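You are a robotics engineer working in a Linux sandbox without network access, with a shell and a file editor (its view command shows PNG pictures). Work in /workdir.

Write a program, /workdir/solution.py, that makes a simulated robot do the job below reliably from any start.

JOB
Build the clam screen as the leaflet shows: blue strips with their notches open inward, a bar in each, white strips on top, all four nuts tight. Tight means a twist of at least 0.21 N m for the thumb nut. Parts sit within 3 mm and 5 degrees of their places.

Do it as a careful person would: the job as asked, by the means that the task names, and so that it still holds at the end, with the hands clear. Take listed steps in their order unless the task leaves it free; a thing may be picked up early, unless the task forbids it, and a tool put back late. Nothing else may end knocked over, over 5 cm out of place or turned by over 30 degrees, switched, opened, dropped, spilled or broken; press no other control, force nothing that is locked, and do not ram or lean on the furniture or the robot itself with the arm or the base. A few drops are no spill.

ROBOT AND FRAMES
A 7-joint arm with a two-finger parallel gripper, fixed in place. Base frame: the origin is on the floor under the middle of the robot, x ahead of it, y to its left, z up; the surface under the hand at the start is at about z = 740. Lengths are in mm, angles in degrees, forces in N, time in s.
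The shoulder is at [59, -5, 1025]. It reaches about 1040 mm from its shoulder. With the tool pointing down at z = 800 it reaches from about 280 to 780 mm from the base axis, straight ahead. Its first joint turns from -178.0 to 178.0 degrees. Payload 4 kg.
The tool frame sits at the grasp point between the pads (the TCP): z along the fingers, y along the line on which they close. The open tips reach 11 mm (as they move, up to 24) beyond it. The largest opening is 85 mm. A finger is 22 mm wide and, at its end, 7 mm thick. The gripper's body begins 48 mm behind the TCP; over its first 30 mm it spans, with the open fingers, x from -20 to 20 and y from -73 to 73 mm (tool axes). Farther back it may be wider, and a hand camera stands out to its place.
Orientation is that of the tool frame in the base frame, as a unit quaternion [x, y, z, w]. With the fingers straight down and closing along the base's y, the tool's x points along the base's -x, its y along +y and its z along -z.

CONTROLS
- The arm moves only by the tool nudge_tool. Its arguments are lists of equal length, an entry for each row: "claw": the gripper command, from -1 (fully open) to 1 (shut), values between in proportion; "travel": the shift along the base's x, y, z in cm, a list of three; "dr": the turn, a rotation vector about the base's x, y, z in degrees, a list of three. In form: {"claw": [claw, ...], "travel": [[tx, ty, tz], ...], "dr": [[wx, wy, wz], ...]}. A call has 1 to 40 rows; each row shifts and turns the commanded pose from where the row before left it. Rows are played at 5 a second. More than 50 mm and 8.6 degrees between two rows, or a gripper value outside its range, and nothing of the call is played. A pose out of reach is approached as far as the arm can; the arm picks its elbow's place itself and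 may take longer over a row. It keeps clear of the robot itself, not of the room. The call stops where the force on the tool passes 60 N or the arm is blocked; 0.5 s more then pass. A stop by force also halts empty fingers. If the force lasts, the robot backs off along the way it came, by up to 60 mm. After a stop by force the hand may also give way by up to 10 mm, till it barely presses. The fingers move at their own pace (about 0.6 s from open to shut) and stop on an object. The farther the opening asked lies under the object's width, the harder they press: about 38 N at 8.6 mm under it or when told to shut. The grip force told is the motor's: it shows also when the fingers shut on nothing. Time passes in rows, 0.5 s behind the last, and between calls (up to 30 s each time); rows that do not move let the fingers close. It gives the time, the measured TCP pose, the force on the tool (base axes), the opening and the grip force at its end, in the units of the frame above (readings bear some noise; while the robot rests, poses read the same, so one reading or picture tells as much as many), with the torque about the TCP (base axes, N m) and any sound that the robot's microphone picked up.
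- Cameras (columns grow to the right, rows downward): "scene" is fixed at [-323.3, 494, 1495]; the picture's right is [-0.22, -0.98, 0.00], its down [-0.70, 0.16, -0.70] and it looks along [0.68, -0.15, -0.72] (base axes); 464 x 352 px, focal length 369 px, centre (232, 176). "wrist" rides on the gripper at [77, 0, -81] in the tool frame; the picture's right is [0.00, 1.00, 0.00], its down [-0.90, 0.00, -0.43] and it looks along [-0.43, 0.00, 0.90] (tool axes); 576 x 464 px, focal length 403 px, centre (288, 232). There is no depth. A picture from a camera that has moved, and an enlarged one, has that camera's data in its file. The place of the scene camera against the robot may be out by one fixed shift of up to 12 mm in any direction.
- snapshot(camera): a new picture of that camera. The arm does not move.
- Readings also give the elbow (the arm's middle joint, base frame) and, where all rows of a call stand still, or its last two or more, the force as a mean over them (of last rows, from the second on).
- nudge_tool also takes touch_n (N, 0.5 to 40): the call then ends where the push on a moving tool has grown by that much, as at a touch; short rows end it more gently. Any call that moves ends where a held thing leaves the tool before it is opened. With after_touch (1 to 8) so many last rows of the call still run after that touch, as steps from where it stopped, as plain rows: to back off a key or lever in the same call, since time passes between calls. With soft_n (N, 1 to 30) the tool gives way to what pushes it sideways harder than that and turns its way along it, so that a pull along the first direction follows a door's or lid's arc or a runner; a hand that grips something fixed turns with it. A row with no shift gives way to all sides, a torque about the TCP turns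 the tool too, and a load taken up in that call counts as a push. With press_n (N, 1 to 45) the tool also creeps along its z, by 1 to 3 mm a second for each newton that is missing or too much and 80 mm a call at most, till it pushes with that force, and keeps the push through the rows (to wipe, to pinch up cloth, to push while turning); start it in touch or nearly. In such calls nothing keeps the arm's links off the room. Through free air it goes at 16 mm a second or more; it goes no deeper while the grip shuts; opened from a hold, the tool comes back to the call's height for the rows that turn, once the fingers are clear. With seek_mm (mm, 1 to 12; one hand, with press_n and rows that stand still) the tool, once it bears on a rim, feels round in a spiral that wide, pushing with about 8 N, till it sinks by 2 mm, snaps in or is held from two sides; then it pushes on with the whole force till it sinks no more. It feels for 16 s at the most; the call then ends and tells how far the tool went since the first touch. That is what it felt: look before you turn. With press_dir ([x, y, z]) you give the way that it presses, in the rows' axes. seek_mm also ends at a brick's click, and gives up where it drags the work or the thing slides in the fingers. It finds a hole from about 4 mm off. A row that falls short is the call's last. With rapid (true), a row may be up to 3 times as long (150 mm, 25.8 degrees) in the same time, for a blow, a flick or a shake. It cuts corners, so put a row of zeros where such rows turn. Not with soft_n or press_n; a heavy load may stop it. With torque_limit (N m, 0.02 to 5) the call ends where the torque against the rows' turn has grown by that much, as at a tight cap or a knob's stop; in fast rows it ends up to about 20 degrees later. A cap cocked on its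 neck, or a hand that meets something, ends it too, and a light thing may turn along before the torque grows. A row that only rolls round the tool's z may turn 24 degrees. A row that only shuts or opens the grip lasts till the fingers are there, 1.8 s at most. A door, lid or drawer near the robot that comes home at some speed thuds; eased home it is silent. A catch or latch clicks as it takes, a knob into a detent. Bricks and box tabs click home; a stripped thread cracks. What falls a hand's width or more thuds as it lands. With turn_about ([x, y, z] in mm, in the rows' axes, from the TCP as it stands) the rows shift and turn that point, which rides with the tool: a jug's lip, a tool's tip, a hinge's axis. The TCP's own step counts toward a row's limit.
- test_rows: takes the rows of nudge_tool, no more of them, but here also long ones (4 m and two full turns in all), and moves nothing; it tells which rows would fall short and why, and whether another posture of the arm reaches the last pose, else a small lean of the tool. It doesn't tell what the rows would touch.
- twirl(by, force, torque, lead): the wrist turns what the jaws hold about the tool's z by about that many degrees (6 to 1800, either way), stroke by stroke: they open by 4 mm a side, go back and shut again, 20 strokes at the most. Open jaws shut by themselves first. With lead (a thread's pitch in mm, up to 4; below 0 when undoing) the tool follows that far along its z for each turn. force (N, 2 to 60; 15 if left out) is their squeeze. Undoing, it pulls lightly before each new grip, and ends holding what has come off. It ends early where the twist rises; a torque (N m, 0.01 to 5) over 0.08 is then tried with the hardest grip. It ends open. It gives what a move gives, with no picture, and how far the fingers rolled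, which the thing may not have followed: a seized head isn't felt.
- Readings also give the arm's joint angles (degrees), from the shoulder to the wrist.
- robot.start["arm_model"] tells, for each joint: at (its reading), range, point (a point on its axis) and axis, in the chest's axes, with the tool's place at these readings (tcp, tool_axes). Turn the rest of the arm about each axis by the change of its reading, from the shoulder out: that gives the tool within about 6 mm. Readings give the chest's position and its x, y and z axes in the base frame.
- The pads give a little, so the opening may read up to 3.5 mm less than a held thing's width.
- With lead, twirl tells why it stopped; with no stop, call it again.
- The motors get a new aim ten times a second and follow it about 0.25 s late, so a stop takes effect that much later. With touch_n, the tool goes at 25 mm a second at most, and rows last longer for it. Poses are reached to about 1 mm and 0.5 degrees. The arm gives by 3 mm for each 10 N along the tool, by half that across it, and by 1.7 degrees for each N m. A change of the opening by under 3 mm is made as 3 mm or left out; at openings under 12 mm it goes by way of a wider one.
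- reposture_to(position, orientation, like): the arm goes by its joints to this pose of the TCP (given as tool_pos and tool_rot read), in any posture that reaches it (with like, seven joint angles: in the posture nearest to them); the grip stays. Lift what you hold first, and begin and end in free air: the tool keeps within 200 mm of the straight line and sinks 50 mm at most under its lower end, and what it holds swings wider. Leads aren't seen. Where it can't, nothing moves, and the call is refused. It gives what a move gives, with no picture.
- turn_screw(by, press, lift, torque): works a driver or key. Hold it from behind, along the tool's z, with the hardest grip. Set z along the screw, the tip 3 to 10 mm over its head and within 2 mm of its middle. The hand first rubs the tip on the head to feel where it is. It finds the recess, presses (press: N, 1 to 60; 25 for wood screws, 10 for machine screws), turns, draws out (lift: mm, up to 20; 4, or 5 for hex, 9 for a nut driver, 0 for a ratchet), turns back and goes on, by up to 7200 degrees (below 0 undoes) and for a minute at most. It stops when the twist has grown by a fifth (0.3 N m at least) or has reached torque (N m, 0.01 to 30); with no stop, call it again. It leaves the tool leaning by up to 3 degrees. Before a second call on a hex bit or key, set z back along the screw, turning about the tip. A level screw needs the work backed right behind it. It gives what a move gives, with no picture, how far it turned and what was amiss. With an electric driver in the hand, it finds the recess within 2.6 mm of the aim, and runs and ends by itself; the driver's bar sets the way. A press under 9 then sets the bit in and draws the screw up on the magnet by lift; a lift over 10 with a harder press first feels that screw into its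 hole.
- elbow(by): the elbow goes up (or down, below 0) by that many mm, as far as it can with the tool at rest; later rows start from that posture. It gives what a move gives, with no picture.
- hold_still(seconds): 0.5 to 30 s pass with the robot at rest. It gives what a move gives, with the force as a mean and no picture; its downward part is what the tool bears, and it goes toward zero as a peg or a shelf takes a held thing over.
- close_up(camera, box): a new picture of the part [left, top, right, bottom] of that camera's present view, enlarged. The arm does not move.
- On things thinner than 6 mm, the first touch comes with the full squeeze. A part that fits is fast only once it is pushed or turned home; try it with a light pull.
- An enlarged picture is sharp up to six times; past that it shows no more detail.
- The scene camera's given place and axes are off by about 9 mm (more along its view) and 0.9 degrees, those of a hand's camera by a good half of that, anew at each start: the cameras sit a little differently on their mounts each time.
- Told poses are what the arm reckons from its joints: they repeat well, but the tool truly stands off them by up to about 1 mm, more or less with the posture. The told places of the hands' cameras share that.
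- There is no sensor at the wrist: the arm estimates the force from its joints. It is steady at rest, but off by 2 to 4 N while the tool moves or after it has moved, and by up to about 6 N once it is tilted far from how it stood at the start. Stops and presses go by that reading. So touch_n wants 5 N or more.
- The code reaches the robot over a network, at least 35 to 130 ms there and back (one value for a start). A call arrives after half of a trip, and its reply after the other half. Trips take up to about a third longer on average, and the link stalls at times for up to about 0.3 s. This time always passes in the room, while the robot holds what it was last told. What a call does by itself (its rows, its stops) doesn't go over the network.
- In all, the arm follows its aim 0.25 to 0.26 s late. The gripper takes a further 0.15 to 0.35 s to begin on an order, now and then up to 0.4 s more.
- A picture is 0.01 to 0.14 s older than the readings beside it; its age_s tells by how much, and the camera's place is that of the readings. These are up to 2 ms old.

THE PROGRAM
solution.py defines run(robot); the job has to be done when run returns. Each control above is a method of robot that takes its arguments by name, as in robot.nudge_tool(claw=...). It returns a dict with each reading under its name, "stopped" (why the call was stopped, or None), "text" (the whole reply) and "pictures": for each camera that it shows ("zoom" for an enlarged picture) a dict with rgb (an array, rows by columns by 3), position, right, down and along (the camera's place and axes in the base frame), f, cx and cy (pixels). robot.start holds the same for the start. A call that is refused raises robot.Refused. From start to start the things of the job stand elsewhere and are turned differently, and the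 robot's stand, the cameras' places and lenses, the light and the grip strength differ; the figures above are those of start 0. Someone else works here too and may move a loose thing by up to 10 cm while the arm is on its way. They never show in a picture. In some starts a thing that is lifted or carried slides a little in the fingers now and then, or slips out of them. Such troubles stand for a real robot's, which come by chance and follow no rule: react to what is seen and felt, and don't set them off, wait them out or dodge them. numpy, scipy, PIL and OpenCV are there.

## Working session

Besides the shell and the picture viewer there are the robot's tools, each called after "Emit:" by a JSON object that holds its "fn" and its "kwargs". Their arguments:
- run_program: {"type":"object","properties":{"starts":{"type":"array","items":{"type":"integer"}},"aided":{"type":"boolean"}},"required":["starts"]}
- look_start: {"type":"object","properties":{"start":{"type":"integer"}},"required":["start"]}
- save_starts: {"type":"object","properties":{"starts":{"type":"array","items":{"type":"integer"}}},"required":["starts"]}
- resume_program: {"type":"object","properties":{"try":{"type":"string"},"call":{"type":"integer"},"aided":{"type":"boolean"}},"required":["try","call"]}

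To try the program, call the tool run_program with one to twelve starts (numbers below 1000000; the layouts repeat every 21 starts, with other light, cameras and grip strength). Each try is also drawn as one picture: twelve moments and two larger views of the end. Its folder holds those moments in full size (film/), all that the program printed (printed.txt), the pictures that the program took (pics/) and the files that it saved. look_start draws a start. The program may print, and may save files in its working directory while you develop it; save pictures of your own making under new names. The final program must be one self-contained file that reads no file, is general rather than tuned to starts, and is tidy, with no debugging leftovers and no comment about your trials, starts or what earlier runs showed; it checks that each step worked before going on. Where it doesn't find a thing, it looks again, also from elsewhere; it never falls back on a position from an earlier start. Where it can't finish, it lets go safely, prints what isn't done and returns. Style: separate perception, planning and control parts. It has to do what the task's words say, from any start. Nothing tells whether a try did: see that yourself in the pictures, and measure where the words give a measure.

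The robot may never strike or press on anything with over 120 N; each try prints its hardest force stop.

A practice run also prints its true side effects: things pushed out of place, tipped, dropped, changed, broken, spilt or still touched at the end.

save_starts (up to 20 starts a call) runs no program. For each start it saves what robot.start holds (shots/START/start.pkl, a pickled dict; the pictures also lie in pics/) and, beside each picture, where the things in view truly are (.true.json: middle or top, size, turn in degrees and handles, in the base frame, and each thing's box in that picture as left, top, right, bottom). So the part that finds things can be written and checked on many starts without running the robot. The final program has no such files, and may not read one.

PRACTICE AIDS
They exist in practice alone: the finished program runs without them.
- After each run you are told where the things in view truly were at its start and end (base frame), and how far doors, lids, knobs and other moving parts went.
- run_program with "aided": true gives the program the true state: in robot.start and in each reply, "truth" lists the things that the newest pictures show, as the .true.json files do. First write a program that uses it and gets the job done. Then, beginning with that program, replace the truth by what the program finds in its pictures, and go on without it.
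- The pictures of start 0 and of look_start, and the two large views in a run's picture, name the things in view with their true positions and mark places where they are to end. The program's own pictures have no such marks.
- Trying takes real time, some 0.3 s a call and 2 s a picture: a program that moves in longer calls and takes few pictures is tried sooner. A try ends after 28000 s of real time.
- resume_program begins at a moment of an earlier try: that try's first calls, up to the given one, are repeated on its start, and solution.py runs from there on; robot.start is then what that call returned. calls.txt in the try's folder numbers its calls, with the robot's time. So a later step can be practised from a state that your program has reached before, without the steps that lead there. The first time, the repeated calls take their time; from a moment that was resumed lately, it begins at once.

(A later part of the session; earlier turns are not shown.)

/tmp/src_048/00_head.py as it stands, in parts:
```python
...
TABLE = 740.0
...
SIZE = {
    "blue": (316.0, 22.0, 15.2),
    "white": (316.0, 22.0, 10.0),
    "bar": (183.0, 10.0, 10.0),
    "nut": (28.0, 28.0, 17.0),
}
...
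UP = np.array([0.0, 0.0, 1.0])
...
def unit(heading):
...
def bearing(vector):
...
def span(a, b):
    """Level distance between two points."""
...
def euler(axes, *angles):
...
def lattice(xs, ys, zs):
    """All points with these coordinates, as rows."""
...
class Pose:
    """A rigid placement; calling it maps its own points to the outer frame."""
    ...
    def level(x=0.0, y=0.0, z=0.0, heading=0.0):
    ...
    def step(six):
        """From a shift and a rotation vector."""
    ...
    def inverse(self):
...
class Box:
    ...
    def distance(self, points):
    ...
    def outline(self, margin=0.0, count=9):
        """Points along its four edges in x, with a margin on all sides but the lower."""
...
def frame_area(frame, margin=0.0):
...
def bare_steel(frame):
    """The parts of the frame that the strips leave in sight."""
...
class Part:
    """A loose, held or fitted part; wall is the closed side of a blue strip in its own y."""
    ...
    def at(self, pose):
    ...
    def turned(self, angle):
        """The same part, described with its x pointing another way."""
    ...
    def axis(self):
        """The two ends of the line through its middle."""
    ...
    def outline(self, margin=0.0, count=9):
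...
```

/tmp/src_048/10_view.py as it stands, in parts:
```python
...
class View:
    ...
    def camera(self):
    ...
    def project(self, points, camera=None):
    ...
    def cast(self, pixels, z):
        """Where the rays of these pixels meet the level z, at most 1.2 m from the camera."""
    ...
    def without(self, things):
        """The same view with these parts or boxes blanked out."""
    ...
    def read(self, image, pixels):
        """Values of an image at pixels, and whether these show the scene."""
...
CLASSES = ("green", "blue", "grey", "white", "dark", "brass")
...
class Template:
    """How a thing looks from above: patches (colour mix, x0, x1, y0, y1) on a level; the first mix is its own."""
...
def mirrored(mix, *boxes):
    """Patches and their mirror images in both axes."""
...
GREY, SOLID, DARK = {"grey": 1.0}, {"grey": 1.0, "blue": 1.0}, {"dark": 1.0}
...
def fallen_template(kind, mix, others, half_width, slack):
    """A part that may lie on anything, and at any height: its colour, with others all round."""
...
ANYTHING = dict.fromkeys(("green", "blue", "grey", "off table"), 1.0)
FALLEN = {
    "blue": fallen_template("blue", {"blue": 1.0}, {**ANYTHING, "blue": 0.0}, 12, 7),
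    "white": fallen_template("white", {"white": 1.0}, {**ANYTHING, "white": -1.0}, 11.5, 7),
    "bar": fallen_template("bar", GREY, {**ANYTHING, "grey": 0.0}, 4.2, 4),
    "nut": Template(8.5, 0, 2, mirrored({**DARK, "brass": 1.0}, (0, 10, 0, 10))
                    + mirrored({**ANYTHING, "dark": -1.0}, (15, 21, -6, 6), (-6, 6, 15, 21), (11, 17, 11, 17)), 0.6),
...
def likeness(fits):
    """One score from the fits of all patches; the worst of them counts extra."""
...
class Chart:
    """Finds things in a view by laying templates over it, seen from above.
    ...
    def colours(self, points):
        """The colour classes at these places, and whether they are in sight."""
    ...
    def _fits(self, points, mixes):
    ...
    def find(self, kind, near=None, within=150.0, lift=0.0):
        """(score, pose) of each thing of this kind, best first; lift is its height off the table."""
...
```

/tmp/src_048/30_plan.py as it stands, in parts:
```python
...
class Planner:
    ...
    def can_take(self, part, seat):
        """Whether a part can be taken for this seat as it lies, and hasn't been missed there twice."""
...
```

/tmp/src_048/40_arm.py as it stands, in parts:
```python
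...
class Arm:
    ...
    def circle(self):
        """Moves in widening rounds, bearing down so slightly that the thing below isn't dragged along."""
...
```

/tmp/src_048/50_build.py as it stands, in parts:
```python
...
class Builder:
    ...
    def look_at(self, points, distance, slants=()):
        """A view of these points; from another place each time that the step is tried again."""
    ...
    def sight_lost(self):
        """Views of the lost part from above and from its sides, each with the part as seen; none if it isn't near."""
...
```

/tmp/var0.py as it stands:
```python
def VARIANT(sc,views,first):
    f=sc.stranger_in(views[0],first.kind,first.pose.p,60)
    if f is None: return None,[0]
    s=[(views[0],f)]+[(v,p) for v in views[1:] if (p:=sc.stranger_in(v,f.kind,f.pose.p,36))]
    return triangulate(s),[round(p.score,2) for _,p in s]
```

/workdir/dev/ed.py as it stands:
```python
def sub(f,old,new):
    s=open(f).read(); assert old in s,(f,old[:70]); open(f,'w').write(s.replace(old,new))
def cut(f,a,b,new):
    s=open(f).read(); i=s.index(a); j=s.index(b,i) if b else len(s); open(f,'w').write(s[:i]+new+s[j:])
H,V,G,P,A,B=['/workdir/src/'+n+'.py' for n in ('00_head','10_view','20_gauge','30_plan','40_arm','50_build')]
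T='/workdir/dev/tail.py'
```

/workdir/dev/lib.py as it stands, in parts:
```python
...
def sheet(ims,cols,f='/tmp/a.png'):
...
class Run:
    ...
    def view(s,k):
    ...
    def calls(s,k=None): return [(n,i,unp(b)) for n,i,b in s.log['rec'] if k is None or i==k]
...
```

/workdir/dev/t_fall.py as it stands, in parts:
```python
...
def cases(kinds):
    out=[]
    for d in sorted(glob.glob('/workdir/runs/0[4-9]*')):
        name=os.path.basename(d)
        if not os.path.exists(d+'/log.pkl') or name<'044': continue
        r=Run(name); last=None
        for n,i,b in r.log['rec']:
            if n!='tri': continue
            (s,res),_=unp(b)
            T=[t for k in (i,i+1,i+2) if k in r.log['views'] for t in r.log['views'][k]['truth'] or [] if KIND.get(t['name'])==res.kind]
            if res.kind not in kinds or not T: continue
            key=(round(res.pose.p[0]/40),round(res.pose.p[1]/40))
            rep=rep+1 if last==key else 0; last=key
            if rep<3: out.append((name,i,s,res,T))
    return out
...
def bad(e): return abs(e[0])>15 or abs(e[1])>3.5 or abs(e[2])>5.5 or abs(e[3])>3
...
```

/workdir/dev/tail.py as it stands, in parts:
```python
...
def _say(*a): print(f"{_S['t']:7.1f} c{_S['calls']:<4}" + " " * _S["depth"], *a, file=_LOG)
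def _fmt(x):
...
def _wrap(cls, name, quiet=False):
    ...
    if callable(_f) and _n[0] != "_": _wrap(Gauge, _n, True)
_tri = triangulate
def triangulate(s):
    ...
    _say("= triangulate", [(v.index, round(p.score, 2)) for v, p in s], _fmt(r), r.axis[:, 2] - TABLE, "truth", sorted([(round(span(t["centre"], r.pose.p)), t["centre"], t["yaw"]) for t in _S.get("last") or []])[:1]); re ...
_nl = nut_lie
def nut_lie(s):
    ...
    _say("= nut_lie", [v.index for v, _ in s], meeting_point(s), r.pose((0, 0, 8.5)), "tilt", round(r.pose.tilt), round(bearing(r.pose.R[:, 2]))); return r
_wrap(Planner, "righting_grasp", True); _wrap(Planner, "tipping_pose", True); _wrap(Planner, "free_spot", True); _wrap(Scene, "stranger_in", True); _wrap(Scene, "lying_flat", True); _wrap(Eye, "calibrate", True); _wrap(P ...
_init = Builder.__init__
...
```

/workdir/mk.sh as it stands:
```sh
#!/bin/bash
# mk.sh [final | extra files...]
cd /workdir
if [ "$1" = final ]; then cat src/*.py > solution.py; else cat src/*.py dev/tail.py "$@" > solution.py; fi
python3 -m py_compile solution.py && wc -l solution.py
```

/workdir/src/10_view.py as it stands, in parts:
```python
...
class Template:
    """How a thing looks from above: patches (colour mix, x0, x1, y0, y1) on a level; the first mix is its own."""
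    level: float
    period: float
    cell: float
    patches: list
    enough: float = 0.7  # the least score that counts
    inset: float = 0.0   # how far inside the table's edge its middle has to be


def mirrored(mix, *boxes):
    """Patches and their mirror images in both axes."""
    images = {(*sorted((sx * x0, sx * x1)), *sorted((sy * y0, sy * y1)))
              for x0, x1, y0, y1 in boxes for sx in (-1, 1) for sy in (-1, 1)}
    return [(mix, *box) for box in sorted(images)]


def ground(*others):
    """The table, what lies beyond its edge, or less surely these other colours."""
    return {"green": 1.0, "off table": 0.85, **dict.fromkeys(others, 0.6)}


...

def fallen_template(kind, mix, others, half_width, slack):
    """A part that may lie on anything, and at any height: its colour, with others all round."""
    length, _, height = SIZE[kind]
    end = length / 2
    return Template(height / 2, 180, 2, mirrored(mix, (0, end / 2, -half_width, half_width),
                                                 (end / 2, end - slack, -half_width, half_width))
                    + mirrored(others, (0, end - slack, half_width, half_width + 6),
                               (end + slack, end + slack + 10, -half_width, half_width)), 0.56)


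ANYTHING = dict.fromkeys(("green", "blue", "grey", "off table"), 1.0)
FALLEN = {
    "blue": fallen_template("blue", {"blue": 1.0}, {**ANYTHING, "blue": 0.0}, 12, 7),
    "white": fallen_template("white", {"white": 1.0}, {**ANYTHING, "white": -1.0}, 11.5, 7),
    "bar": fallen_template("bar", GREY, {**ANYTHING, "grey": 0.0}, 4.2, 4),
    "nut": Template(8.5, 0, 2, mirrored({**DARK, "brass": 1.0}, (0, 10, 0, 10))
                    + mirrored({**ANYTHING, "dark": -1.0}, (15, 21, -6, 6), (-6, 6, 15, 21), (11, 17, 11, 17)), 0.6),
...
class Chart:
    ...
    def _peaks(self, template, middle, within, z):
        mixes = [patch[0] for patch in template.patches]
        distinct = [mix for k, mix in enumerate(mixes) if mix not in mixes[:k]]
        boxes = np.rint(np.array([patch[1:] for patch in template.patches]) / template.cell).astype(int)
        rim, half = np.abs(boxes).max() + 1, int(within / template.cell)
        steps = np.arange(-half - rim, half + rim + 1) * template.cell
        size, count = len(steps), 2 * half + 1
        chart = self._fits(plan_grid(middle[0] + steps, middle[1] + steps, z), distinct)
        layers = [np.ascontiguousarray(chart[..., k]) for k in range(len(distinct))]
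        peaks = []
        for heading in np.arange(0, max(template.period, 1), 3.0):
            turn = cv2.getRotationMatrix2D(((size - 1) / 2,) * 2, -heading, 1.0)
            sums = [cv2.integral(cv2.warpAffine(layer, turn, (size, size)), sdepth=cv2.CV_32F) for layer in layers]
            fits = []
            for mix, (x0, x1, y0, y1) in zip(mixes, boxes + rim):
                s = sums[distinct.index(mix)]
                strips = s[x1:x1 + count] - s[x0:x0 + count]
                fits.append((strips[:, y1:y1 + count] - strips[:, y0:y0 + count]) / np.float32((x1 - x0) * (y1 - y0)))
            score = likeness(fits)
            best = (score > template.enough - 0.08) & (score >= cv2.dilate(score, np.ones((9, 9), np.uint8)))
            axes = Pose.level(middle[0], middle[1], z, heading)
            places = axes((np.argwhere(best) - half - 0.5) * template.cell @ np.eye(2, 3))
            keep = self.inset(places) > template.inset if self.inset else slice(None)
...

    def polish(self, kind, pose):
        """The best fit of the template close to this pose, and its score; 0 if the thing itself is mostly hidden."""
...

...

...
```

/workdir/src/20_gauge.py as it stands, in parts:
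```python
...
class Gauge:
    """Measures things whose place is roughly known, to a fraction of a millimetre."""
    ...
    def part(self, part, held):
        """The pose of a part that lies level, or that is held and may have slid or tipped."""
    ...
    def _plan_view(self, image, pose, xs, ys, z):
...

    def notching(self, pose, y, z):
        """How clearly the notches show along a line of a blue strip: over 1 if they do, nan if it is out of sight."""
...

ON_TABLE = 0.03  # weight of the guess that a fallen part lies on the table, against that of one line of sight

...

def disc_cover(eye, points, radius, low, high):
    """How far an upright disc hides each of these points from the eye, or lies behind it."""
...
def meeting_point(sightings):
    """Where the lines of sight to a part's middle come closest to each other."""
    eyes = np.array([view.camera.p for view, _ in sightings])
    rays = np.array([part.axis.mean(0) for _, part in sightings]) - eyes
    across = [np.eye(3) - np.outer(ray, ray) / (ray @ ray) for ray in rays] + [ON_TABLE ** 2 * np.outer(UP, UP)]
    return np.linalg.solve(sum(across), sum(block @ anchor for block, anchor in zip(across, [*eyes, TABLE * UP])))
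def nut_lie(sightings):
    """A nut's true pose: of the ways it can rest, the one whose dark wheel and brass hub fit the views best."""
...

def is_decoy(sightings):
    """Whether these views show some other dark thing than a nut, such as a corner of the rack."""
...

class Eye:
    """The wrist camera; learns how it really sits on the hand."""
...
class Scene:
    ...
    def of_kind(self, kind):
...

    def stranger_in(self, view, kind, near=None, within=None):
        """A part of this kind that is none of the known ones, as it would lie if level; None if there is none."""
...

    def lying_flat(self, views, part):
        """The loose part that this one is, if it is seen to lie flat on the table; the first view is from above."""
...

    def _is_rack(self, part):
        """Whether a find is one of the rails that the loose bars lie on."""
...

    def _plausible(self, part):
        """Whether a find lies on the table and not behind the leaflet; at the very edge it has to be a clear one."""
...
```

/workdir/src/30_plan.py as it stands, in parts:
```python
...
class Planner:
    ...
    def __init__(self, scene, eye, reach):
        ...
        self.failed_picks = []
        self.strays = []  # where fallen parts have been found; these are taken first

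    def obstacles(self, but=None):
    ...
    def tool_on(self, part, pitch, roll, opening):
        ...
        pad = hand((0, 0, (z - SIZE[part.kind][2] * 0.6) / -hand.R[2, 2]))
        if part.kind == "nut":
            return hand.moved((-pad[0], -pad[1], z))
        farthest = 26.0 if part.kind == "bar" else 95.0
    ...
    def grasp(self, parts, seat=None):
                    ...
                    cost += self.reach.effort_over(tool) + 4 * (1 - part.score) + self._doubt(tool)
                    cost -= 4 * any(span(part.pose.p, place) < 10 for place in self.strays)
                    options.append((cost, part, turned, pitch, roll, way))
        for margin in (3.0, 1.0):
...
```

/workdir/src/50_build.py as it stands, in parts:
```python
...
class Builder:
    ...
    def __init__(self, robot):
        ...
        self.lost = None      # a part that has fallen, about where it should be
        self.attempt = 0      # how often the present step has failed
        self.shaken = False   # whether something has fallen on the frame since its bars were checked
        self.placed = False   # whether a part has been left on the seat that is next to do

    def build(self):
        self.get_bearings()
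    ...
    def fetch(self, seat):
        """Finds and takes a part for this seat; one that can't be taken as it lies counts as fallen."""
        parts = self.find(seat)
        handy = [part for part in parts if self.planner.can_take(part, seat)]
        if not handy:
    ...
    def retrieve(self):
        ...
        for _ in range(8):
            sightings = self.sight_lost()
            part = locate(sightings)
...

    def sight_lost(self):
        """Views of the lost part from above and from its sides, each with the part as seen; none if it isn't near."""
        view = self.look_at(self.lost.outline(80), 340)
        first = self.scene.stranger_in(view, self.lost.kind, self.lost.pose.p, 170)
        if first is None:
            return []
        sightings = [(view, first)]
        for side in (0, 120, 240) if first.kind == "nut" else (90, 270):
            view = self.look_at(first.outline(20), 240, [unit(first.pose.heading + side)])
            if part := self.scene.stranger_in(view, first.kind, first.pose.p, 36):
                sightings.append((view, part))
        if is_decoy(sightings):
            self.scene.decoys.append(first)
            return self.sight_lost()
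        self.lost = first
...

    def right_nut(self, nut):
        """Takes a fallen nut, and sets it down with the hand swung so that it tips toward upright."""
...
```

```bash
cd /workdir && sed -i 's/^def bad(e): .*/def bad(e): return abs(e[0])>15 or abs(e[1])>3.5 or abs(e[2])>5.5 or abs(e[3])>45/' dev/t_fall.py && cat > /tmp/var1.py <<'E'
import os
W=float(os.environ.get('DK',1)); HW=float(os.environ.get('HW',4.2)); EN=float(os.environ.get('EN',0.56)); SD=float(os.environ.get('SD',1))
FALLEN["bar"]=fallen_template("bar", {"grey":1.0,"dark":-W}, {**ANYTHING, "grey": 0.0,"dark":SD}, HW, 4); FALLEN["bar"].enough=EN
def samples(template):
    S=[lattice(np.linspace(x0, x1, int(min((x1 - x0) / 1.5, 16)) + 2), np.linspace(y0, y1, int(min((y1 - y0) / 1.5, 16)) + 2), template.level) for _, x0, x1, y0, y1 in template.patches]
    return np.vstack(S), np.repeat(np.arange(len(S)), [len(s) for s in S])
def fits(chart,kind,poses):
    t=chart.templates[kind]; pts,owner=samples(t); mixes=[p[0] for p in t.patches]
    classes,seen=chart.colours(np.array([p(pts) for p in poses]))
    w=np.array([[m.get(n,0.) for n in CLASSES] for m in mixes],np.float32)[owner]
    f=np.where(seen,np.clip((classes*w).sum(-1),0,1),0.45)
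    share=np.eye(len(mixes))[owner]; return f@(share/share.sum(0))
def VARIANT(sc,views,first):
    kind=first.kind
    f=sc.stranger_in(views[0],kind,first.pose.p,60)
    if f is None: return None,[0]
    known = [part for part in sc.loose + sc.covers if part.kind == kind]
    charts=[Chart(v.without(known + bare_steel(sc.frame) * (kind == "bar")),sc.inset,FALLEN) for v in views]
    half=SIZE[kind][2]/2; pix=views[0].project(f.axis); hs=TABLE+half+np.arange(0,61,3.)
    poses=[]
    for a,b in itertools.product(*[[views[0].cast(p,h) for h in hs] for p in pix]):
        d=b-a; poses.append(Pose((a+b)/2,euler("ZY",bearing(d),-np.degrees(np.arctan2(d[2],span(a,b)))))@Pose(-half*UP))
    def merit(poses): return np.mean([fits(c,kind,poses).mean(1) for c in charts],0)-np.array([abs(p.p[2]-TABLE) for p in poses])/2000
    pose=poses[merit(poses).argmax()]
    steps=np.diag([2,1,1,0,0.5,0.5])[[0,1,2,4,5]]
    for scale in (4,4,2,2,2,1,1,1,1,.5,.5,.5):
        c=[pose]+[pose@Pose.step(s*w) for s in steps for w in (scale,-scale)]
        pose=c[merit(c).argmax()]
    sc_=[round(float(likeness(fits(c,kind,[pose])[0])),2) for c in charts]
    return f.at(pose),[round(f.score,2)]+sc_+[round(float(np.mean([fits(c,kind,[pose]).mean() for c in charts])),2)]
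E
time python3 dev/t_fall.py bar /tmp/var1.py
```

```text
047 136 182 bar [ 53. 135.  -2. -81.] [99. 99. 99. 99.] [0]
047 136 185 bar [-35. -56.   7.  69.] [99. 99. 99. 99.] [0]
047 136 188 bar [116. -97. -25.  73.] [ 117. -100.  -13.   73.] [0.57, 0.51, 0.55, 0.44, 0.68]
047 136 191 bar [ -38. -140.  -14.   83.] [99. 99. 99. 99.] [0]
047 136 218 bar [ -38. -136.  -12.   83.] [99. 99. 99. 99.] [0]
047 136 221 bar [  19. -137.    8.  -16.] [99. 99. 99. 99.] [0]
047 136 224 bar [  55. -142.  -11.  -18.] [  61. -144.  -12.  -18.] [0.57, 0.52, 0.52, 0.44, 0.74]
047 136 227 bar [  51. -143.  -11.  -15.] [99. 99. 99. 99.] [0]
047 136 230 bar [  51. -144.  -11.  -14.] [  58. -146.  -13.  -14.] [0.56, 0.52, 0.52, 0.44, 0.74]
047 136 302 bar [  51. -143.  -11.  -15.] [99. 99. 99. 99.] [0]
047 136 305 bar [  52. -142.  -11.  -17.] [119. -96. -14.  72.] [0.6, 0.59, 0.62, 0.41, 0.7]
047 136 308 bar [  51. -142.  -11.  -14.] [117. -94. -14.  74.] [0.59, 0.57, 0.57, 0.41, 0.68]
047 137 156 bar [  69. -127.    1.  -89.] [99. 99. 99. 99.] [0]
047 137 159 bar [ -53. -192.  -22.   71.] [ -49. -180.  -18.   72.] [0.61, 0.58, 0.61, 0.59, 0.73]
047 137 187 bar [  42. -131.   -8.  -25.] [99. 99. 99. 99.] [0]
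047 137 190 bar [  68. -145.   -8.  -18.] [99. 99. 99. 99.] [0]
047 137 193 bar [  60. -146.   -8.  -21.] [99. 99. 99. 99.] [0]
047 137 196 bar [  64. -145.   -7.  -19.] [99. 99. 99. 99.] [0]
047 137 199 bar [  65. -145.   -8.  -19.] [99. 99. 99. 99.] [0]
135 bad old 47 new 19 time 0.6
 mean [ 0.4  0.1  1.4 -1.3] sd [2.9 0.6 0.9 7.4]
 mean [ 1.1  0.1  1.4 -1. ] sd [1.9 0.6 0.6 6.4]
 scores [68.  73.8 81.  85. ]
real	0m48.812s
user	1m30.368s
sys	0m3.872s
```

```bash
cd /workdir && cat >> dev/t_fall.py <<'E'
    G=[x for x in R if not bad(x[4])]; np.set_printoptions(precision=2)
    for x in sorted(G,key=lambda x:x[5][0])[:8]: print('  low',x[0],x[1],x[5])
E
HW=3.5 python3 dev/t_fall.py bar /tmp/var1.py | grep -v "99. 99"; cat > /tmp/v.py <<'E'
exec(open('/workdir/dev/lib.py').read())
ims=[]
for run,k in (('047_start136',305),('047_start136',224),('047_start137',159)):
    r=Run(run)
    tri=[a for n,i,(a,kw) in r.calls() if n=='tri' and i==k][0]
    part=tri[0][0][1]
    v=r.view(k); im=v.rgb.astype(np.uint8).copy()
    for q in v.project(part.axis): cv2.circle(im,tuple(q.astype(int).tolist()),3,(255,0,0),-1)
    ims.append(im[:330,60:500])
sheet(ims,3)
E
python3 /tmp/v.py
```

```text
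047 136 188 bar [116. -97. -25.  73.] [ 117. -100.  -14.   73.] [0.57, 0.51, 0.54, 0.44, 0.67]
047 136 224 bar [  55. -142.  -11.  -18.] [  61. -144.  -11.  -18.] [0.57, 0.52, 0.52, 0.44, 0.74]
047 136 230 bar [  51. -144.  -11.  -14.] [  59. -146.  -13.  -15.] [0.57, 0.52, 0.51, 0.44, 0.74]
047 136 305 bar [  52. -142.  -11.  -17.] [119. -96. -14.  72.] [0.6, 0.58, 0.61, 0.42, 0.69]
047 136 308 bar [  51. -142.  -11.  -14.] [117. -94. -13.  73.] [0.59, 0.56, 0.58, 0.4, 0.67]
047 137 159 bar [ -53. -192.  -22.   71.] [ -51. -185.  -20.   72.] [0.62, 0.62, 0.63, 0.62, 0.73]
135 bad old 47 new 19 time 0.6
 mean [ 0.4  0.1  1.4 -1.3] sd [2.9 0.6 0.9 7.4]
 mean [ 1.   0.1  1.5 -1. ] sd [1.9 0.6 0.6 6.4]
 scores [69. 75. 83. 87.]
  low 048_start137 88 [0.58, 0.56, 0.57, 0.65, 0.77]
  low 048_start137 92 [0.59, 0.56, 0.68, 0.64, 0.79]
  low 048_start137 96 [0.6, 0.59, 0.58, 0.64, 0.79]
  low 048_start137 72 [0.62, 0.62, 0.59, 0.58, 0.69]
  low 047_start137 89 [0.63, 0.63, 0.61, 0.6, 0.72]
  low 047_start137 93 [0.63, 0.63, 0.59, 0.59, 0.71]
  low 047_start137 64 [0.64, 0.64, 0.56, 0.67, 0.74]
  low 048_start125 34 [0.64, 0.63, 0.82, 0.81, 0.84]
```

View /tmp/a.png

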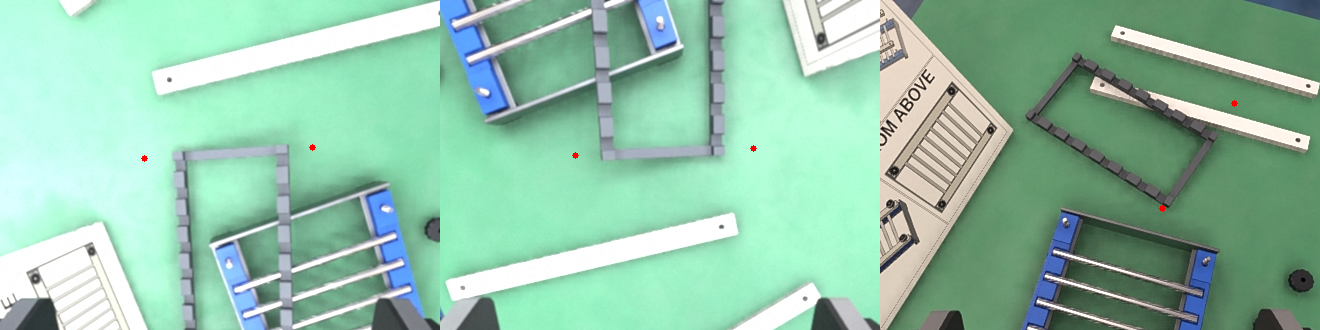

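```bash
cd /workdir && python3 - <<'E'
f='/workdir/dev/t_false.py'; s=open(f).read()
s=s.replace("m=r.log['views'][k]\n    if m['width']<80","m=r.log['views'].get(k)\n    if not m or m['width']<80")
s=s.replace("range(130,300,5)","range(130,300,7)").replace("range(130,260,5)","range(130,240,6)")
open(f,'w').write(s)
E
time HW=3.8 python3 dev/t_false.py /tmp/var2.py; python3 dev/t_false.py /tmp/var0.py | head -5
```

```text
79 views; found 12 false 11
047_start136 228 0.64 [611. 314. 776. 119.] 148
047_start137 160 0.62 [597. 182. 740. 118.] 196
047_start136 263 0.59 [625. 246. 740.  27.] 169
047_start136 298 0.59 [625. 247. 740.  28.] 168
047_start136 179 0.58 [190. 937. 776.  48.] 387
047_start136 137 0.57 [227. 677. 776. 156.] 133
047_start136 151 0.57 [175. 698. 776. 158.] 181
047_start136 193 0.57 [530. 313. 740.  66.] 68
047_start137 142 0.57 [197. 623. 776. 138.] 130
047_start137 232 0.57 [530. 307. 776.  49.] 55
79 views; found 49 false 47
047_start136 228 0.69 [585. 230. 740.  22.] 138
047_start137 160 0.68 [606. 176. 758. 118.] 206
047_start136 221 0.67 [572. 210. 740.  29.] 137
047_start137 142 0.67 [196. 623. 776. 138.] 132
real	2m41.179s
user	5m9.204s
sys	0m2.307s
```

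```bash
cd /workdir && sed -i 's/\[shine(v,p) for v,p in s\]/[shine(r.view(v),p) for v,p in s]/' /tmp/v.py && python3 /tmp/v.py 2>&1 | tail -14
```

```text
True 047_start138 179 [1.2, 0.91, 0.94]
True 048_start136 34 [1.16, 0.89, 1.3]
True 048_start136 87 [1.28, 1.3, 1.27]
True 047_start136 100 [1.3, 1.27, 1.31]
True 048_start136 95 [1.31, 1.28, 1.3]
True 047_start136 86 [1.26, 1.33, 1.33]
False 047_start136 302 [0.93, 1.0, 0.82]
False 047_start136 305 [0.95, 1.0, 0.83]
False 047_start136 224 [0.93, 0.98, 0.83]
False 047_start136 227 [0.93, 0.98, 0.83]
False 047_start136 230 [0.92, 0.91, 0.86]
False 047_start136 308 [0.91, 0.92, 0.85]
```

```bash
cd /workdir && sed -i "s/or name<'044'/or name<'036'/; s/glob.glob('\/workdir\/runs\/0\[4-9\]\*')/glob.glob('\/workdir\/runs\/0[3-9]*')/" dev/t_fall.py && HW=3.8 python3 dev/t_fall.py blue,white /tmp/var2.py all 2>&1 | tail -32 | cut -c1-150
```

```text
multiprocessing.pool.RemoteTraceback: 
"""
Traceback (most recent call last):
  File "/workdir/dev/t_fall.py", line 27, in one
    name,i,s,res,T=c; r=Run(name); sc=Scene(); sc.__dict__.update(r.state(i)['scene'])
                                                                  ~~~~~~~^^^
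  File "<string>", line 54, in state
IndexError: list index out of range
"""

The above exception was the direct cause of the following exception:

Traceback (most recent call last):
  File "/workdir/dev/t_fall.py", line 35, in <module>
    with mp.Pool(os.cpu_count()) as p: R=p.map(one,cases(sys.argv[1].split(',')),1)
                                         ~~~~~^^^^^^^^^^^^^^^^^^^^^^^^^^^^^^^^^^^^^
IndexError: list index out of range
```

```bash
cd /workdir && python3 - <<'E'
f='/workdir/dev/t_fall.py'; s=open(f).read()
s=s.replace("if res.kind not in kinds or not T: continue","if res.kind not in kinds or not T or not any(cc<=r.log['views'][i]['call'] for _,cc,_ in r.log['check']): continue")
open(f,'w').write(s)
E
HW=3.8 python3 dev/t_fall.py blue,white /tmp/var2.py all 2>&1 | tail -32 | cut -c1-150
```

```text
036 136 21 blue [-17.   1.  -1.   0.] [ 1.  0. -2.  0.] [0.88, 0.86, 0.66, 0.69, 0.84]
036 136 36 blue [-33.   1.  -2.   0.] [-2.  1. -1.  0.] [0.9, 0.9, 0.78, 0.83, 0.9]
044 130 39 blue [ 1. -0. -1. -1.] [99. 99. 99. 99.] [0]
044 133 39 blue [ 3.  2. -3.  0.] [99. 99. 99. 99.] [0]
044 136 40 blue [ 0.  0. -2.  0.] [99. 99. 99. 99.] [0]
044 138 47 blue [ 2.  1. -0.  0.] [99. 99. 99. 99.] [0]
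045 133 81 blue [-0.  2.  9. -0.] [ 0. -1. -2. -1.] [0.79, 0.78, 0.7, 0.86, 0.87]
045 133 99 blue [-2.  2.  7.  0.] [-5.  1.  2.  0.] [0.78, 0.78, 0.7, 0.86, 0.87]
046 131 54 white [3. 0. 3. 0.] [99. 99. 99. 99.] [0]
046 131 57 white [-16.   2.   6.   1.] [-22.   0.   1.   0.] [0.64, 0.59, 0.62, 0.54, 0.77]
046 131 64 blue [ 1.  0. -3.  0.] [99. 99. 99. 99.] [0]
046 133 25 blue [-4.  1.  5.  0.] [0. 1. 6. 0.] [0.94, 0.93, 0.86, 0.72, 0.91]
046 133 49 white [0. 2. 4. 0.] [99. 99. 99. 99.] [0]
046 133 52 white [ 3. -3.  5.  1.] [ 2. -4.  5.  1.] [0.66, 0.66, 0.69, 0.92, 0.85]
046 133 55 white [1. 0. 6. 0.] [-2.  1.  6.  0.] [0.93, 0.92, 0.88, 0.92, 0.94]
046 133 59 blue [-2. -1. -4. -0.] [99. 99. 99. 99.] [0]
046 133 65 blue [-6.  1.  5.  0.] [3. 1. 6. 0.] [0.87, 0.85, 0.8, 0.7, 0.88]
046 136 48 white [2. 1. 4. 0.] [99. 99. 99. 99.] [0]
046 136 58 blue [-3. -0. -2.  0.] [-82.  -0.   7.   1.] [0.56, 0.45, 0.4, 0.42, 0.56]
147 bad old 6 new 15 time 0.8
 mean [ 0.4  0.4 -0.1  0.1] sd [2.6 1.  2.3 0.3]
 mean [ 0.4  0.2 -0.4  0.1] sd [2.2 1.  2.  0.4]
 scores [82. 85. 88. 89.]
  low 046_start136 61 [0.65, 0.64, 0.78, 0.84, 0.84]
  low 046_start136 51 [0.67, 0.67, 0.75, 0.82, 0.83]
  low 046_start136 82 [0.67, 0.66, 0.78, 0.85, 0.85]
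  low 045_start136 25 [0.68, 0.68, 0.89, 0.85, 0.88]
  low 046_start133 62 [0.68, 0.68, 0.75, 0.68, 0.82]
  low 046_start136 31 [0.68, 0.68, 0.79, 0.92, 0.88]
  low 045_start136 28 [0.69, 0.68, 0.89, 0.84, 0.88]
  low 045_start136 31 [0.69, 0.68, 0.9, 0.85, 0.88]
```

```bash
cd /workdir && cat > /tmp/e.py <<'E'
exec(open('/workdir/dev/ed.py').read())
# template samples, patch fits
sub(V,'''    inset: float = 0.0   # how far inside the table's edge its middle has to be
''','''    inset: float = 0.0   # how far inside the table's edge its middle has to be

    @cached_property
    def mixes(self):
        return [patch[0] for patch in self.patches]

    @cached_property
    def samples(self):
        """Points spread over the patches, and the patch that each belongs to."""
        grids = [lattice(np.linspace(x0, x1, int(min((x1 - x0) / 1.5, 16)) + 2),
                         np.linspace(y0, y1, int(min((y1 - y0) / 1.5, 16)) + 2), self.level)
                 for _, x0, x1, y0, y1 in self.patches]
        return np.vstack(grids), np.repeat(np.arange(len(grids)), [len(grid) for grid in grids])
''')
sub(V,'''        mixes = [patch[0] for patch in template.patches]
        distinct''','''        mixes = template.mixes
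        distinct''')
cut(V,'    def polish(self, kind, pose):','','''    def patch_fits(self, kind, pose):
        """How well each patch of the template fits at this pose."""
        template = self.templates[kind]
        points, owner = template.samples
        values = self._fits(pose(points), template.mixes)[np.arange(len(owner)), owner]
        return np.bincount(owner, values) / np.bincount(owner)

    def polish(self, kind, pose):
        """The best fit of the template close to this pose, and its score; 0 if the thing itself is mostly hidden."""
        template = self.templates[kind]
        moves = [(1, 0, 0), (0, 1, 0), (0, 0, 0.5)][:3 if template.period else 2]
        best = self.patch_fits(kind, pose).mean()
        for scale in (2.0, 2.0, 1.0, 1.0, 0.5, 0.25):
            for (x, y, turn), way in itertools.product(moves, (scale, -scale)):
                trial = pose @ Pose.level(x * way, y * way, 0, turn * way)
                value = self.patch_fits(kind, trial).mean()
                if value > best:
                    best, pose = value, trial
        points, owner = template.samples
        in_sight = self.colours(pose(points[[template.mixes[k] == template.mixes[0] for k in owner]]))[1].mean()
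        return float(likeness(self.patch_fits(kind, pose)) * (in_sight > 0.35)), pose


''')
cut(V,'def fallen_template(','ANYTHING =','''def fallen_strip(kind, others, half_width):
    """A strip that may lie on anything, and at any height: its colour, with others all round."""
    length, _, height = SIZE[kind]
    end, across = length / 2, (-half_width, half_width)
    return Template(height / 2, 180, 2, mirrored({kind: 1.0}, (0, end / 2, *across), (end / 2, end - 7, *across))
                    + mirrored(others, (0, end - 7, half_width, half_width + 6), (end + 7, end + 17, *across)), 0.56)


''')
cut(V,'''    "blue": fallen_template(''','''    "nut": Template(8.5''','''    "blue": fallen_strip("blue", {**ANYTHING, "blue": 0.0}, 12),
    "white": fallen_strip("white", {**ANYTHING, "white": -1.0}, 11.5),
    "bar": Template(5, 180, 2, mirrored({**GREY, "dark": -1.0}, (0, 63, -3.8, 3.8), (63, 87.5, -3.8, 3.8))
                    + mirrored({**ANYTHING, "grey": 0.0, "dark": 1.0}, (0, 87.5, 4.3, 10.3))
                    + mirrored({**ANYTHING, "grey": 0.0, "dark": 0.5}, (95.5, 105.5, -3.8, 3.8)), 0.56),
''')
# joint fit
cut(G,'ON_TABLE = 0.03','def disc_cover','''def fit_in_space(first, charts):
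    """Where a strip or bar that the first chart shows from above really lies: the pose that suits all charts best."""
    view, half = charts[0].view, SIZE[first.kind][2] / 2

    def between(a, b):
        return Pose((a + b) / 2, euler("ZY", bearing(b - a), -bearing((span(a, b), b[2] - a[2])))) @ Pose(-half * UP)

    def merit(pose):
        return np.mean([chart.patch_fits(first.kind, pose) for chart in charts]) - abs(pose.p[2] - TABLE) / 2000

    ends = [[view.cast(pixel, TABLE + half + rise) for rise in range(0, 61, 3)] for pixel in view.project(first.axis)]
    best = max(itertools.starmap(between, itertools.product(*ends)), key=merit)
    steps = np.diag([2, 1, 1, 0, 0.5, 0.5])[[0, 1, 2, 4, 5]]
    for scale in (4, 4, 2, 2, 2, 1, 1, 1, 1, 0.5, 0.5, 0.5):
        best = max([best] + [best @ Pose.step(way * step) for step in steps for way in (scale, -scale)], key=merit)
    return first.at(best)


def notches_leftward(views, strip):
    """A blue strip, described so that the side on which slanted views show more of its notches is its +y."""
    half, votes = SIZE["blue"][2] / 2, []
    for view in views:
        side = np.sign(strip.pose.inverse(view.camera.p)[1])
        votes.append(side * (Gauge(view).notching(strip.pose, side * half, half) - 1))
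    return strip.turned(0 if np.nansum(votes) >= 0 else 180)


''')
sub(G,'''    """Where the lines of sight to a part's middle come closest to each other."""''','''    """Where the lines of sight to a part's middle come closest to each other; in doubt, near the table."""''')
sub(G,'ON_TABLE ** 2 * np.outer(UP, UP)','1e-3 * np.outer(UP, UP)')
cut(G,'def is_decoy(','class Eye','')
sub(G,'''    def notching(self, pose, y, z):''','''    def shines(self, bar):
        """Whether a bright streak runs along most of a bar."""
        white, seen = self._plan_view(self.view.classes[..., CLASSES.index("white")].copy(), bar.pose,
                                      np.arange(-85.0, 86, 2), np.arange(-5, 5.1, 0.5), SIZE["bar"][2] / 2)
        streak = white.max(1)[seen.all(1)]
        return len(streak) > 20 and np.median(streak) > 0.35

    def notching(self, pose, y, z):''')
cut(G,'    def stranger_in(','    def lying_flat','''    def _stranger_chart(self, view, kind):
        known = [part for part in self.loose + self.covers + self.decoys if part.kind == kind]
        return Chart(view.without(known + bare_steel(self.frame) * (kind == "bar")), self.inset, FALLEN)

    def stranger_in(self, view, kind, near=None, within=None):
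        """A part of this kind that is none of the known ones, as it would lie if level; None if there is none."""
        chart = self._stranger_chart(view, kind)
        parts = [Part(kind, pose, 0, score) for lift in (0, 18, 36)
                 for score, pose in chart.find(kind, near, within, lift)]
        return max(filter(self._plausible, parts), key=lambda part: part.score, default=None)

    def locate(self, first, views):
        """How a stranger in the first view really lies; None if it is only a decoy, such as a piece of the rack."""
        if first.kind == "nut":
            finds = [first] + [self.stranger_in(view, "nut", first.pose.p, 36) for view in views[1:]]
            sightings = [(view, nut) for view, nut in zip(views, finds) if nut]
            return nut_lie(sightings) if any(nut.score > 0.76 for _, nut in sightings) else None
        part = fit_in_space(first, [self._stranger_chart(view, first.kind) for view in views])
        if part.axis[:, 2].min() < TABLE - 8:
            return None
        if part.kind == "bar":
            return part if any(Gauge(view).shines(part) for view in views) else None
        return notches_leftward(views[1:], part) if part.kind == "blue" else part

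''')
cut(G,'    def _is_rack(','    def _plausible','')
# planner: strays out again
sub(P,'''        self.strays = []  # where fallen parts have been found; these are taken first
''','')
sub(P,'''                    cost -= 4 * any(span(part.pose.p, place) < 10 for place in self.strays)
''','')
# builder
sub(B,'''        self.attempt = 0  ''','''        self.stray = None     # the fallen part that was last found to lie flat
        self.attempt = 0  ''')
sub(B,'''            self.placed = False

    def retry''','''            self.placed, self.scene.decoys = False, []

    def retry''')
sub(B,'''        """Finds and takes a part for this seat; one that can't be taken as it lies counts as fallen."""
        parts = self.find(seat)
''','''        """Takes a part for this seat, a stray one first; one that can't be taken as it lies counts as fallen."""
        parts = [self.stray] if self.stray in self.scene.of_kind(seat.kind) else self.find(seat)
''')
cut(B,'''            sightings = self.sight_lost()''','''            if part.kind == "nut":
                self.right_nut''','''            part, views = self.sight_lost()
            if part is None:
                break
            flat = self.scene.lying_flat(views, part)
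            if flat and self.planner.can_take(flat, self.todo[0] if flat.kind == self.todo[0].kind else None):
                self.scene.loose.append(flat)
                self.stray = flat
                break
''')
cut(B,'    def sight_lost(self):','    def right_nut','''    def sight_lost(self):
        """The lost part as it lies, or None if it isn't near, and views of it from above and from its sides."""
        above = self.look_at(self.lost.outline(80), 340)
        while first := self.scene.stranger_in(above, self.lost.kind, self.lost.pose.p, 170):
            views = [above] + [self.look_at(first.outline(20), 240, [unit(first.pose.heading + side)])
                               for side in ((0, 120, 240) if first.kind == "nut" else (90, 270))]
            if part := self.scene.locate(first, views):
                self.lost = first
                self.shaken |= frame_area(self.scene.frame).distance(first.outline()) < 20
                return part, views
            self.scene.decoys.append(first)
        return None, [above]

''')
cut(T,'_tri = triangulate','_nl = nut_lie','''_tri = fit_in_space
def fit_in_space(first, charts):
    r = _tri(first, charts); _REC.append(("tri", charts[0].view.index, _pk.dumps((([(charts[0].view.index, first)], r), {}))))
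    _say("= triangulate", charts[0].view.index, round(first.score, 2), [round(float(likeness(c.patch_fits(r.kind, r.pose))), 2) for c in charts], _fmt(r), r.axis[:, 2] - TABLE, "truth", sorted([(round(span(t["centre"], r.pose.p)), t["centre"], t["yaw"]) for t in _S.get("last") or []])[:1]); return r
''')
sub(T,'_wrap(Scene, "lying_flat", True);','_wrap(Scene, "lying_flat", True); _wrap(Scene, "locate", True);')
E
python3 /tmp/e.py && ./mk.sh final; awk 'length>120{print FILENAME": "FNR": "length}' src/*.py
cat > /tmp/var3.py <<'E'
def VARIANT(sc,views,first):
    sc.decoys=[]
    sc.loose=[p for p in sc.loose if not (p.kind==first.kind!='bar' and span(p.pose.p,first.pose.p)<60)]
    f=sc.stranger_in(views[0],first.kind,first.pose.p,60)
    if f is None: return None,[0]
    return sc.locate(f,views),[round(f.score,2)]
E
python3 dev/t_fall.py blue,white /tmp/var3.py 2>&1 | tail -22 | grep -v "  low" | cut -c1-150;  python3 dev/t_fall.py bar /tmp/var3.py 2>&1 | grep -v "  low" | tail -34 | cut -c1-150
```

```text
2240 solution.py
046 131 57 white [-16.   2.   6.   1.] [-22.   0.   1.   0.] [0.64]
046 133 25 blue [-4.  1.  5.  0.] [0. 1. 6. 0.] [0.94]
046 133 52 white [ 3. -3.  5.  1.] [ 2. -4.  5.  1.] [0.66]
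046 133 55 white [1. 0. 6. 0.] [-2.  1.  6.  0.] [0.93]
046 133 65 blue [-6.  1.  5.  0.] [3. 1. 6. 0.] [0.87]
147 bad old 6 new 5 time 0.9
 mean [ 0.4  0.4 -0.1  0.1] sd [2.6 1.  2.3 0.3]
 mean [ 0.5  0.3 -0.4  0.1] sd [2.3 1.  2.1 0.3]
 scores [65. 69. 78. 90.]
036 137 61 bar [ 15. -81. -53. -86.] [99. 99. 99. 99.] [0]
036 137 65 bar [ 14. -80. -54. -86.] [99. 99. 99. 99.] [0]
036 137 69 bar [-85.  75. -45. -90.] [99. 99. 99. 99.] [0]
036 137 73 bar [-152.  -78.  -56.  -86.] [99. 99. 99. 99.] [0]
036 137 77 bar [-150.  -93.  -52.  -87.] [99. 99. 99. 99.] [0]
036 137 81 bar [ 15. -81. -57. -87.] [99. 99. 99. 99.] [0]
036 137 85 bar [-165.  -95.  -53.  -87.] [99. 99. 99. 99.] [0]
036 137 89 bar [-162.  -94.  -52.  -87.] [99. 99. 99. 99.] [0]
036 137 93 bar [-86.  67. -45.  89.] [99. 99. 99. 99.] [0]
036 137 97 bar [ 89.  35. -49.  89.] [99. 99. 99. 99.] [0]
036 137 101 bar [-84.  35. -44. -90.] [99. 99. 99. 99.] [0]
047 136 182 bar [ 53. 135.  -2. -81.] [99. 99. 99. 99.] [0]
047 136 185 bar [-35. -56.   7.  69.] [99. 99. 99. 99.] [0]
047 136 188 bar [116. -97. -25.  73.] [99. 99. 99. 99.] [0.58]
047 136 191 bar [ -38. -140.  -14.   83.] [99. 99. 99. 99.] [0]
047 136 218 bar [ -38. -136.  -12.   83.] [99. 99. 99. 99.] [0]
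047 136 221 bar [  19. -137.    8.  -16.] [99. 99. 99. 99.] [0]
047 136 224 bar [  55. -142.  -11.  -18.] [99. 99. 99. 99.] [0]
047 136 227 bar [  51. -143.  -11.  -15.] [99. 99. 99. 99.] [0]
047 136 230 bar [  51. -144.  -11.  -14.] [99. 99. 99. 99.] [0]
047 136 302 bar [  51. -143.  -11.  -15.] [99. 99. 99. 99.] [0]
047 136 305 bar [  52. -142.  -11.  -17.] [99. 99. 99. 99.] [0]
047 136 308 bar [  51. -142.  -11.  -14.] [99. 99. 99. 99.] [0]
047 137 156 bar [  69. -127.    1.  -89.] [99. 99. 99. 99.] [0]
047 137 159 bar [ -53. -192.  -22.   71.] [99. 99. 99. 99.] [0.65]
047 137 187 bar [  42. -131.   -8.  -25.] [99. 99. 99. 99.] [0]
047 137 190 bar [  68. -145.   -8.  -18.] [99. 99. 99. 99.] [0]
047 137 193 bar [  60. -146.   -8.  -21.] [99. 99. 99. 99.] [0]
047 137 196 bar [  64. -145.   -7.  -19.] [99. 99. 99. 99.] [0]
047 137 199 bar [  65. -145.   -8.  -19.] [99. 99. 99. 99.] [0]
160 bad old 69 new 41 time 0.7
 mean [ 0.3  0.1  1.4 -1.6] sd [2.9 0.6 0.9 7.8]
 mean [ 1.   0.1  1.4 -1.2] sd [2.  0.6 0.7 6.9]
 scores [59. 63. 74. 80.]
```

```bash
cd /workdir && cat > /tmp/e.py <<'E'
exec(open('/workdir/dev/ed.py').read())
sub(B,'''                self.stray = flat
''','''                self.stray = flat if flat.kind == "bar" else None
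''')
sub(B,'''# the fallen part that was last found to lie flat''','''# a fallen bar that has been found lying flat''')
sub(B,'''a stray one first;''','''a stray bar first;''')
E
python3 /tmp/e.py; python3 dev/t_fall.py bar /tmp/var3.py 2>&1 | grep "^0" | head -11 | cut -c1-100; ./mk.sh /tmp/x15.py; rm -rf /tmp/src_049; cp -r src /tmp/src_049
```

```text
036 136 101 bar [ -26. -128.  -19.   75.] [99. 99. 99. 99.] [0]
036 136 105 bar [-186.  -73.  -20.   75.] [99. 99. 99. 99.] [0]
036 136 109 bar [-184.  -67.  -22.   75.] [99. 99. 99. 99.] [0]
036 136 113 bar [-85.  61. -49. -88.] [99. 99. 99. 99.] [0]
036 136 117 bar [-83.  30. -45.  90.] [99. 99. 99. 99.] [0]
036 136 121 bar [-83.  32. -43. -90.] [99. 99. 99. 99.] [0]
036 136 125 bar [-72.  34. -13.  90.] [99. 99. 99. 99.] [0]
036 136 129 bar [ 85.  22. -48. -89.] [99. 99. 99. 99.] [0]
036 136 133 bar [-85.  35. -45. -90.] [99. 99. 99. 99.] [0]
036 136 137 bar [ 86.  27. -49. -89.] [99. 99. 99. 99.] [0]
036 136 141 bar [ -20. -129.  -23.   74.] [99. 99. 99. 99.] [0]
2359 solution.py
```

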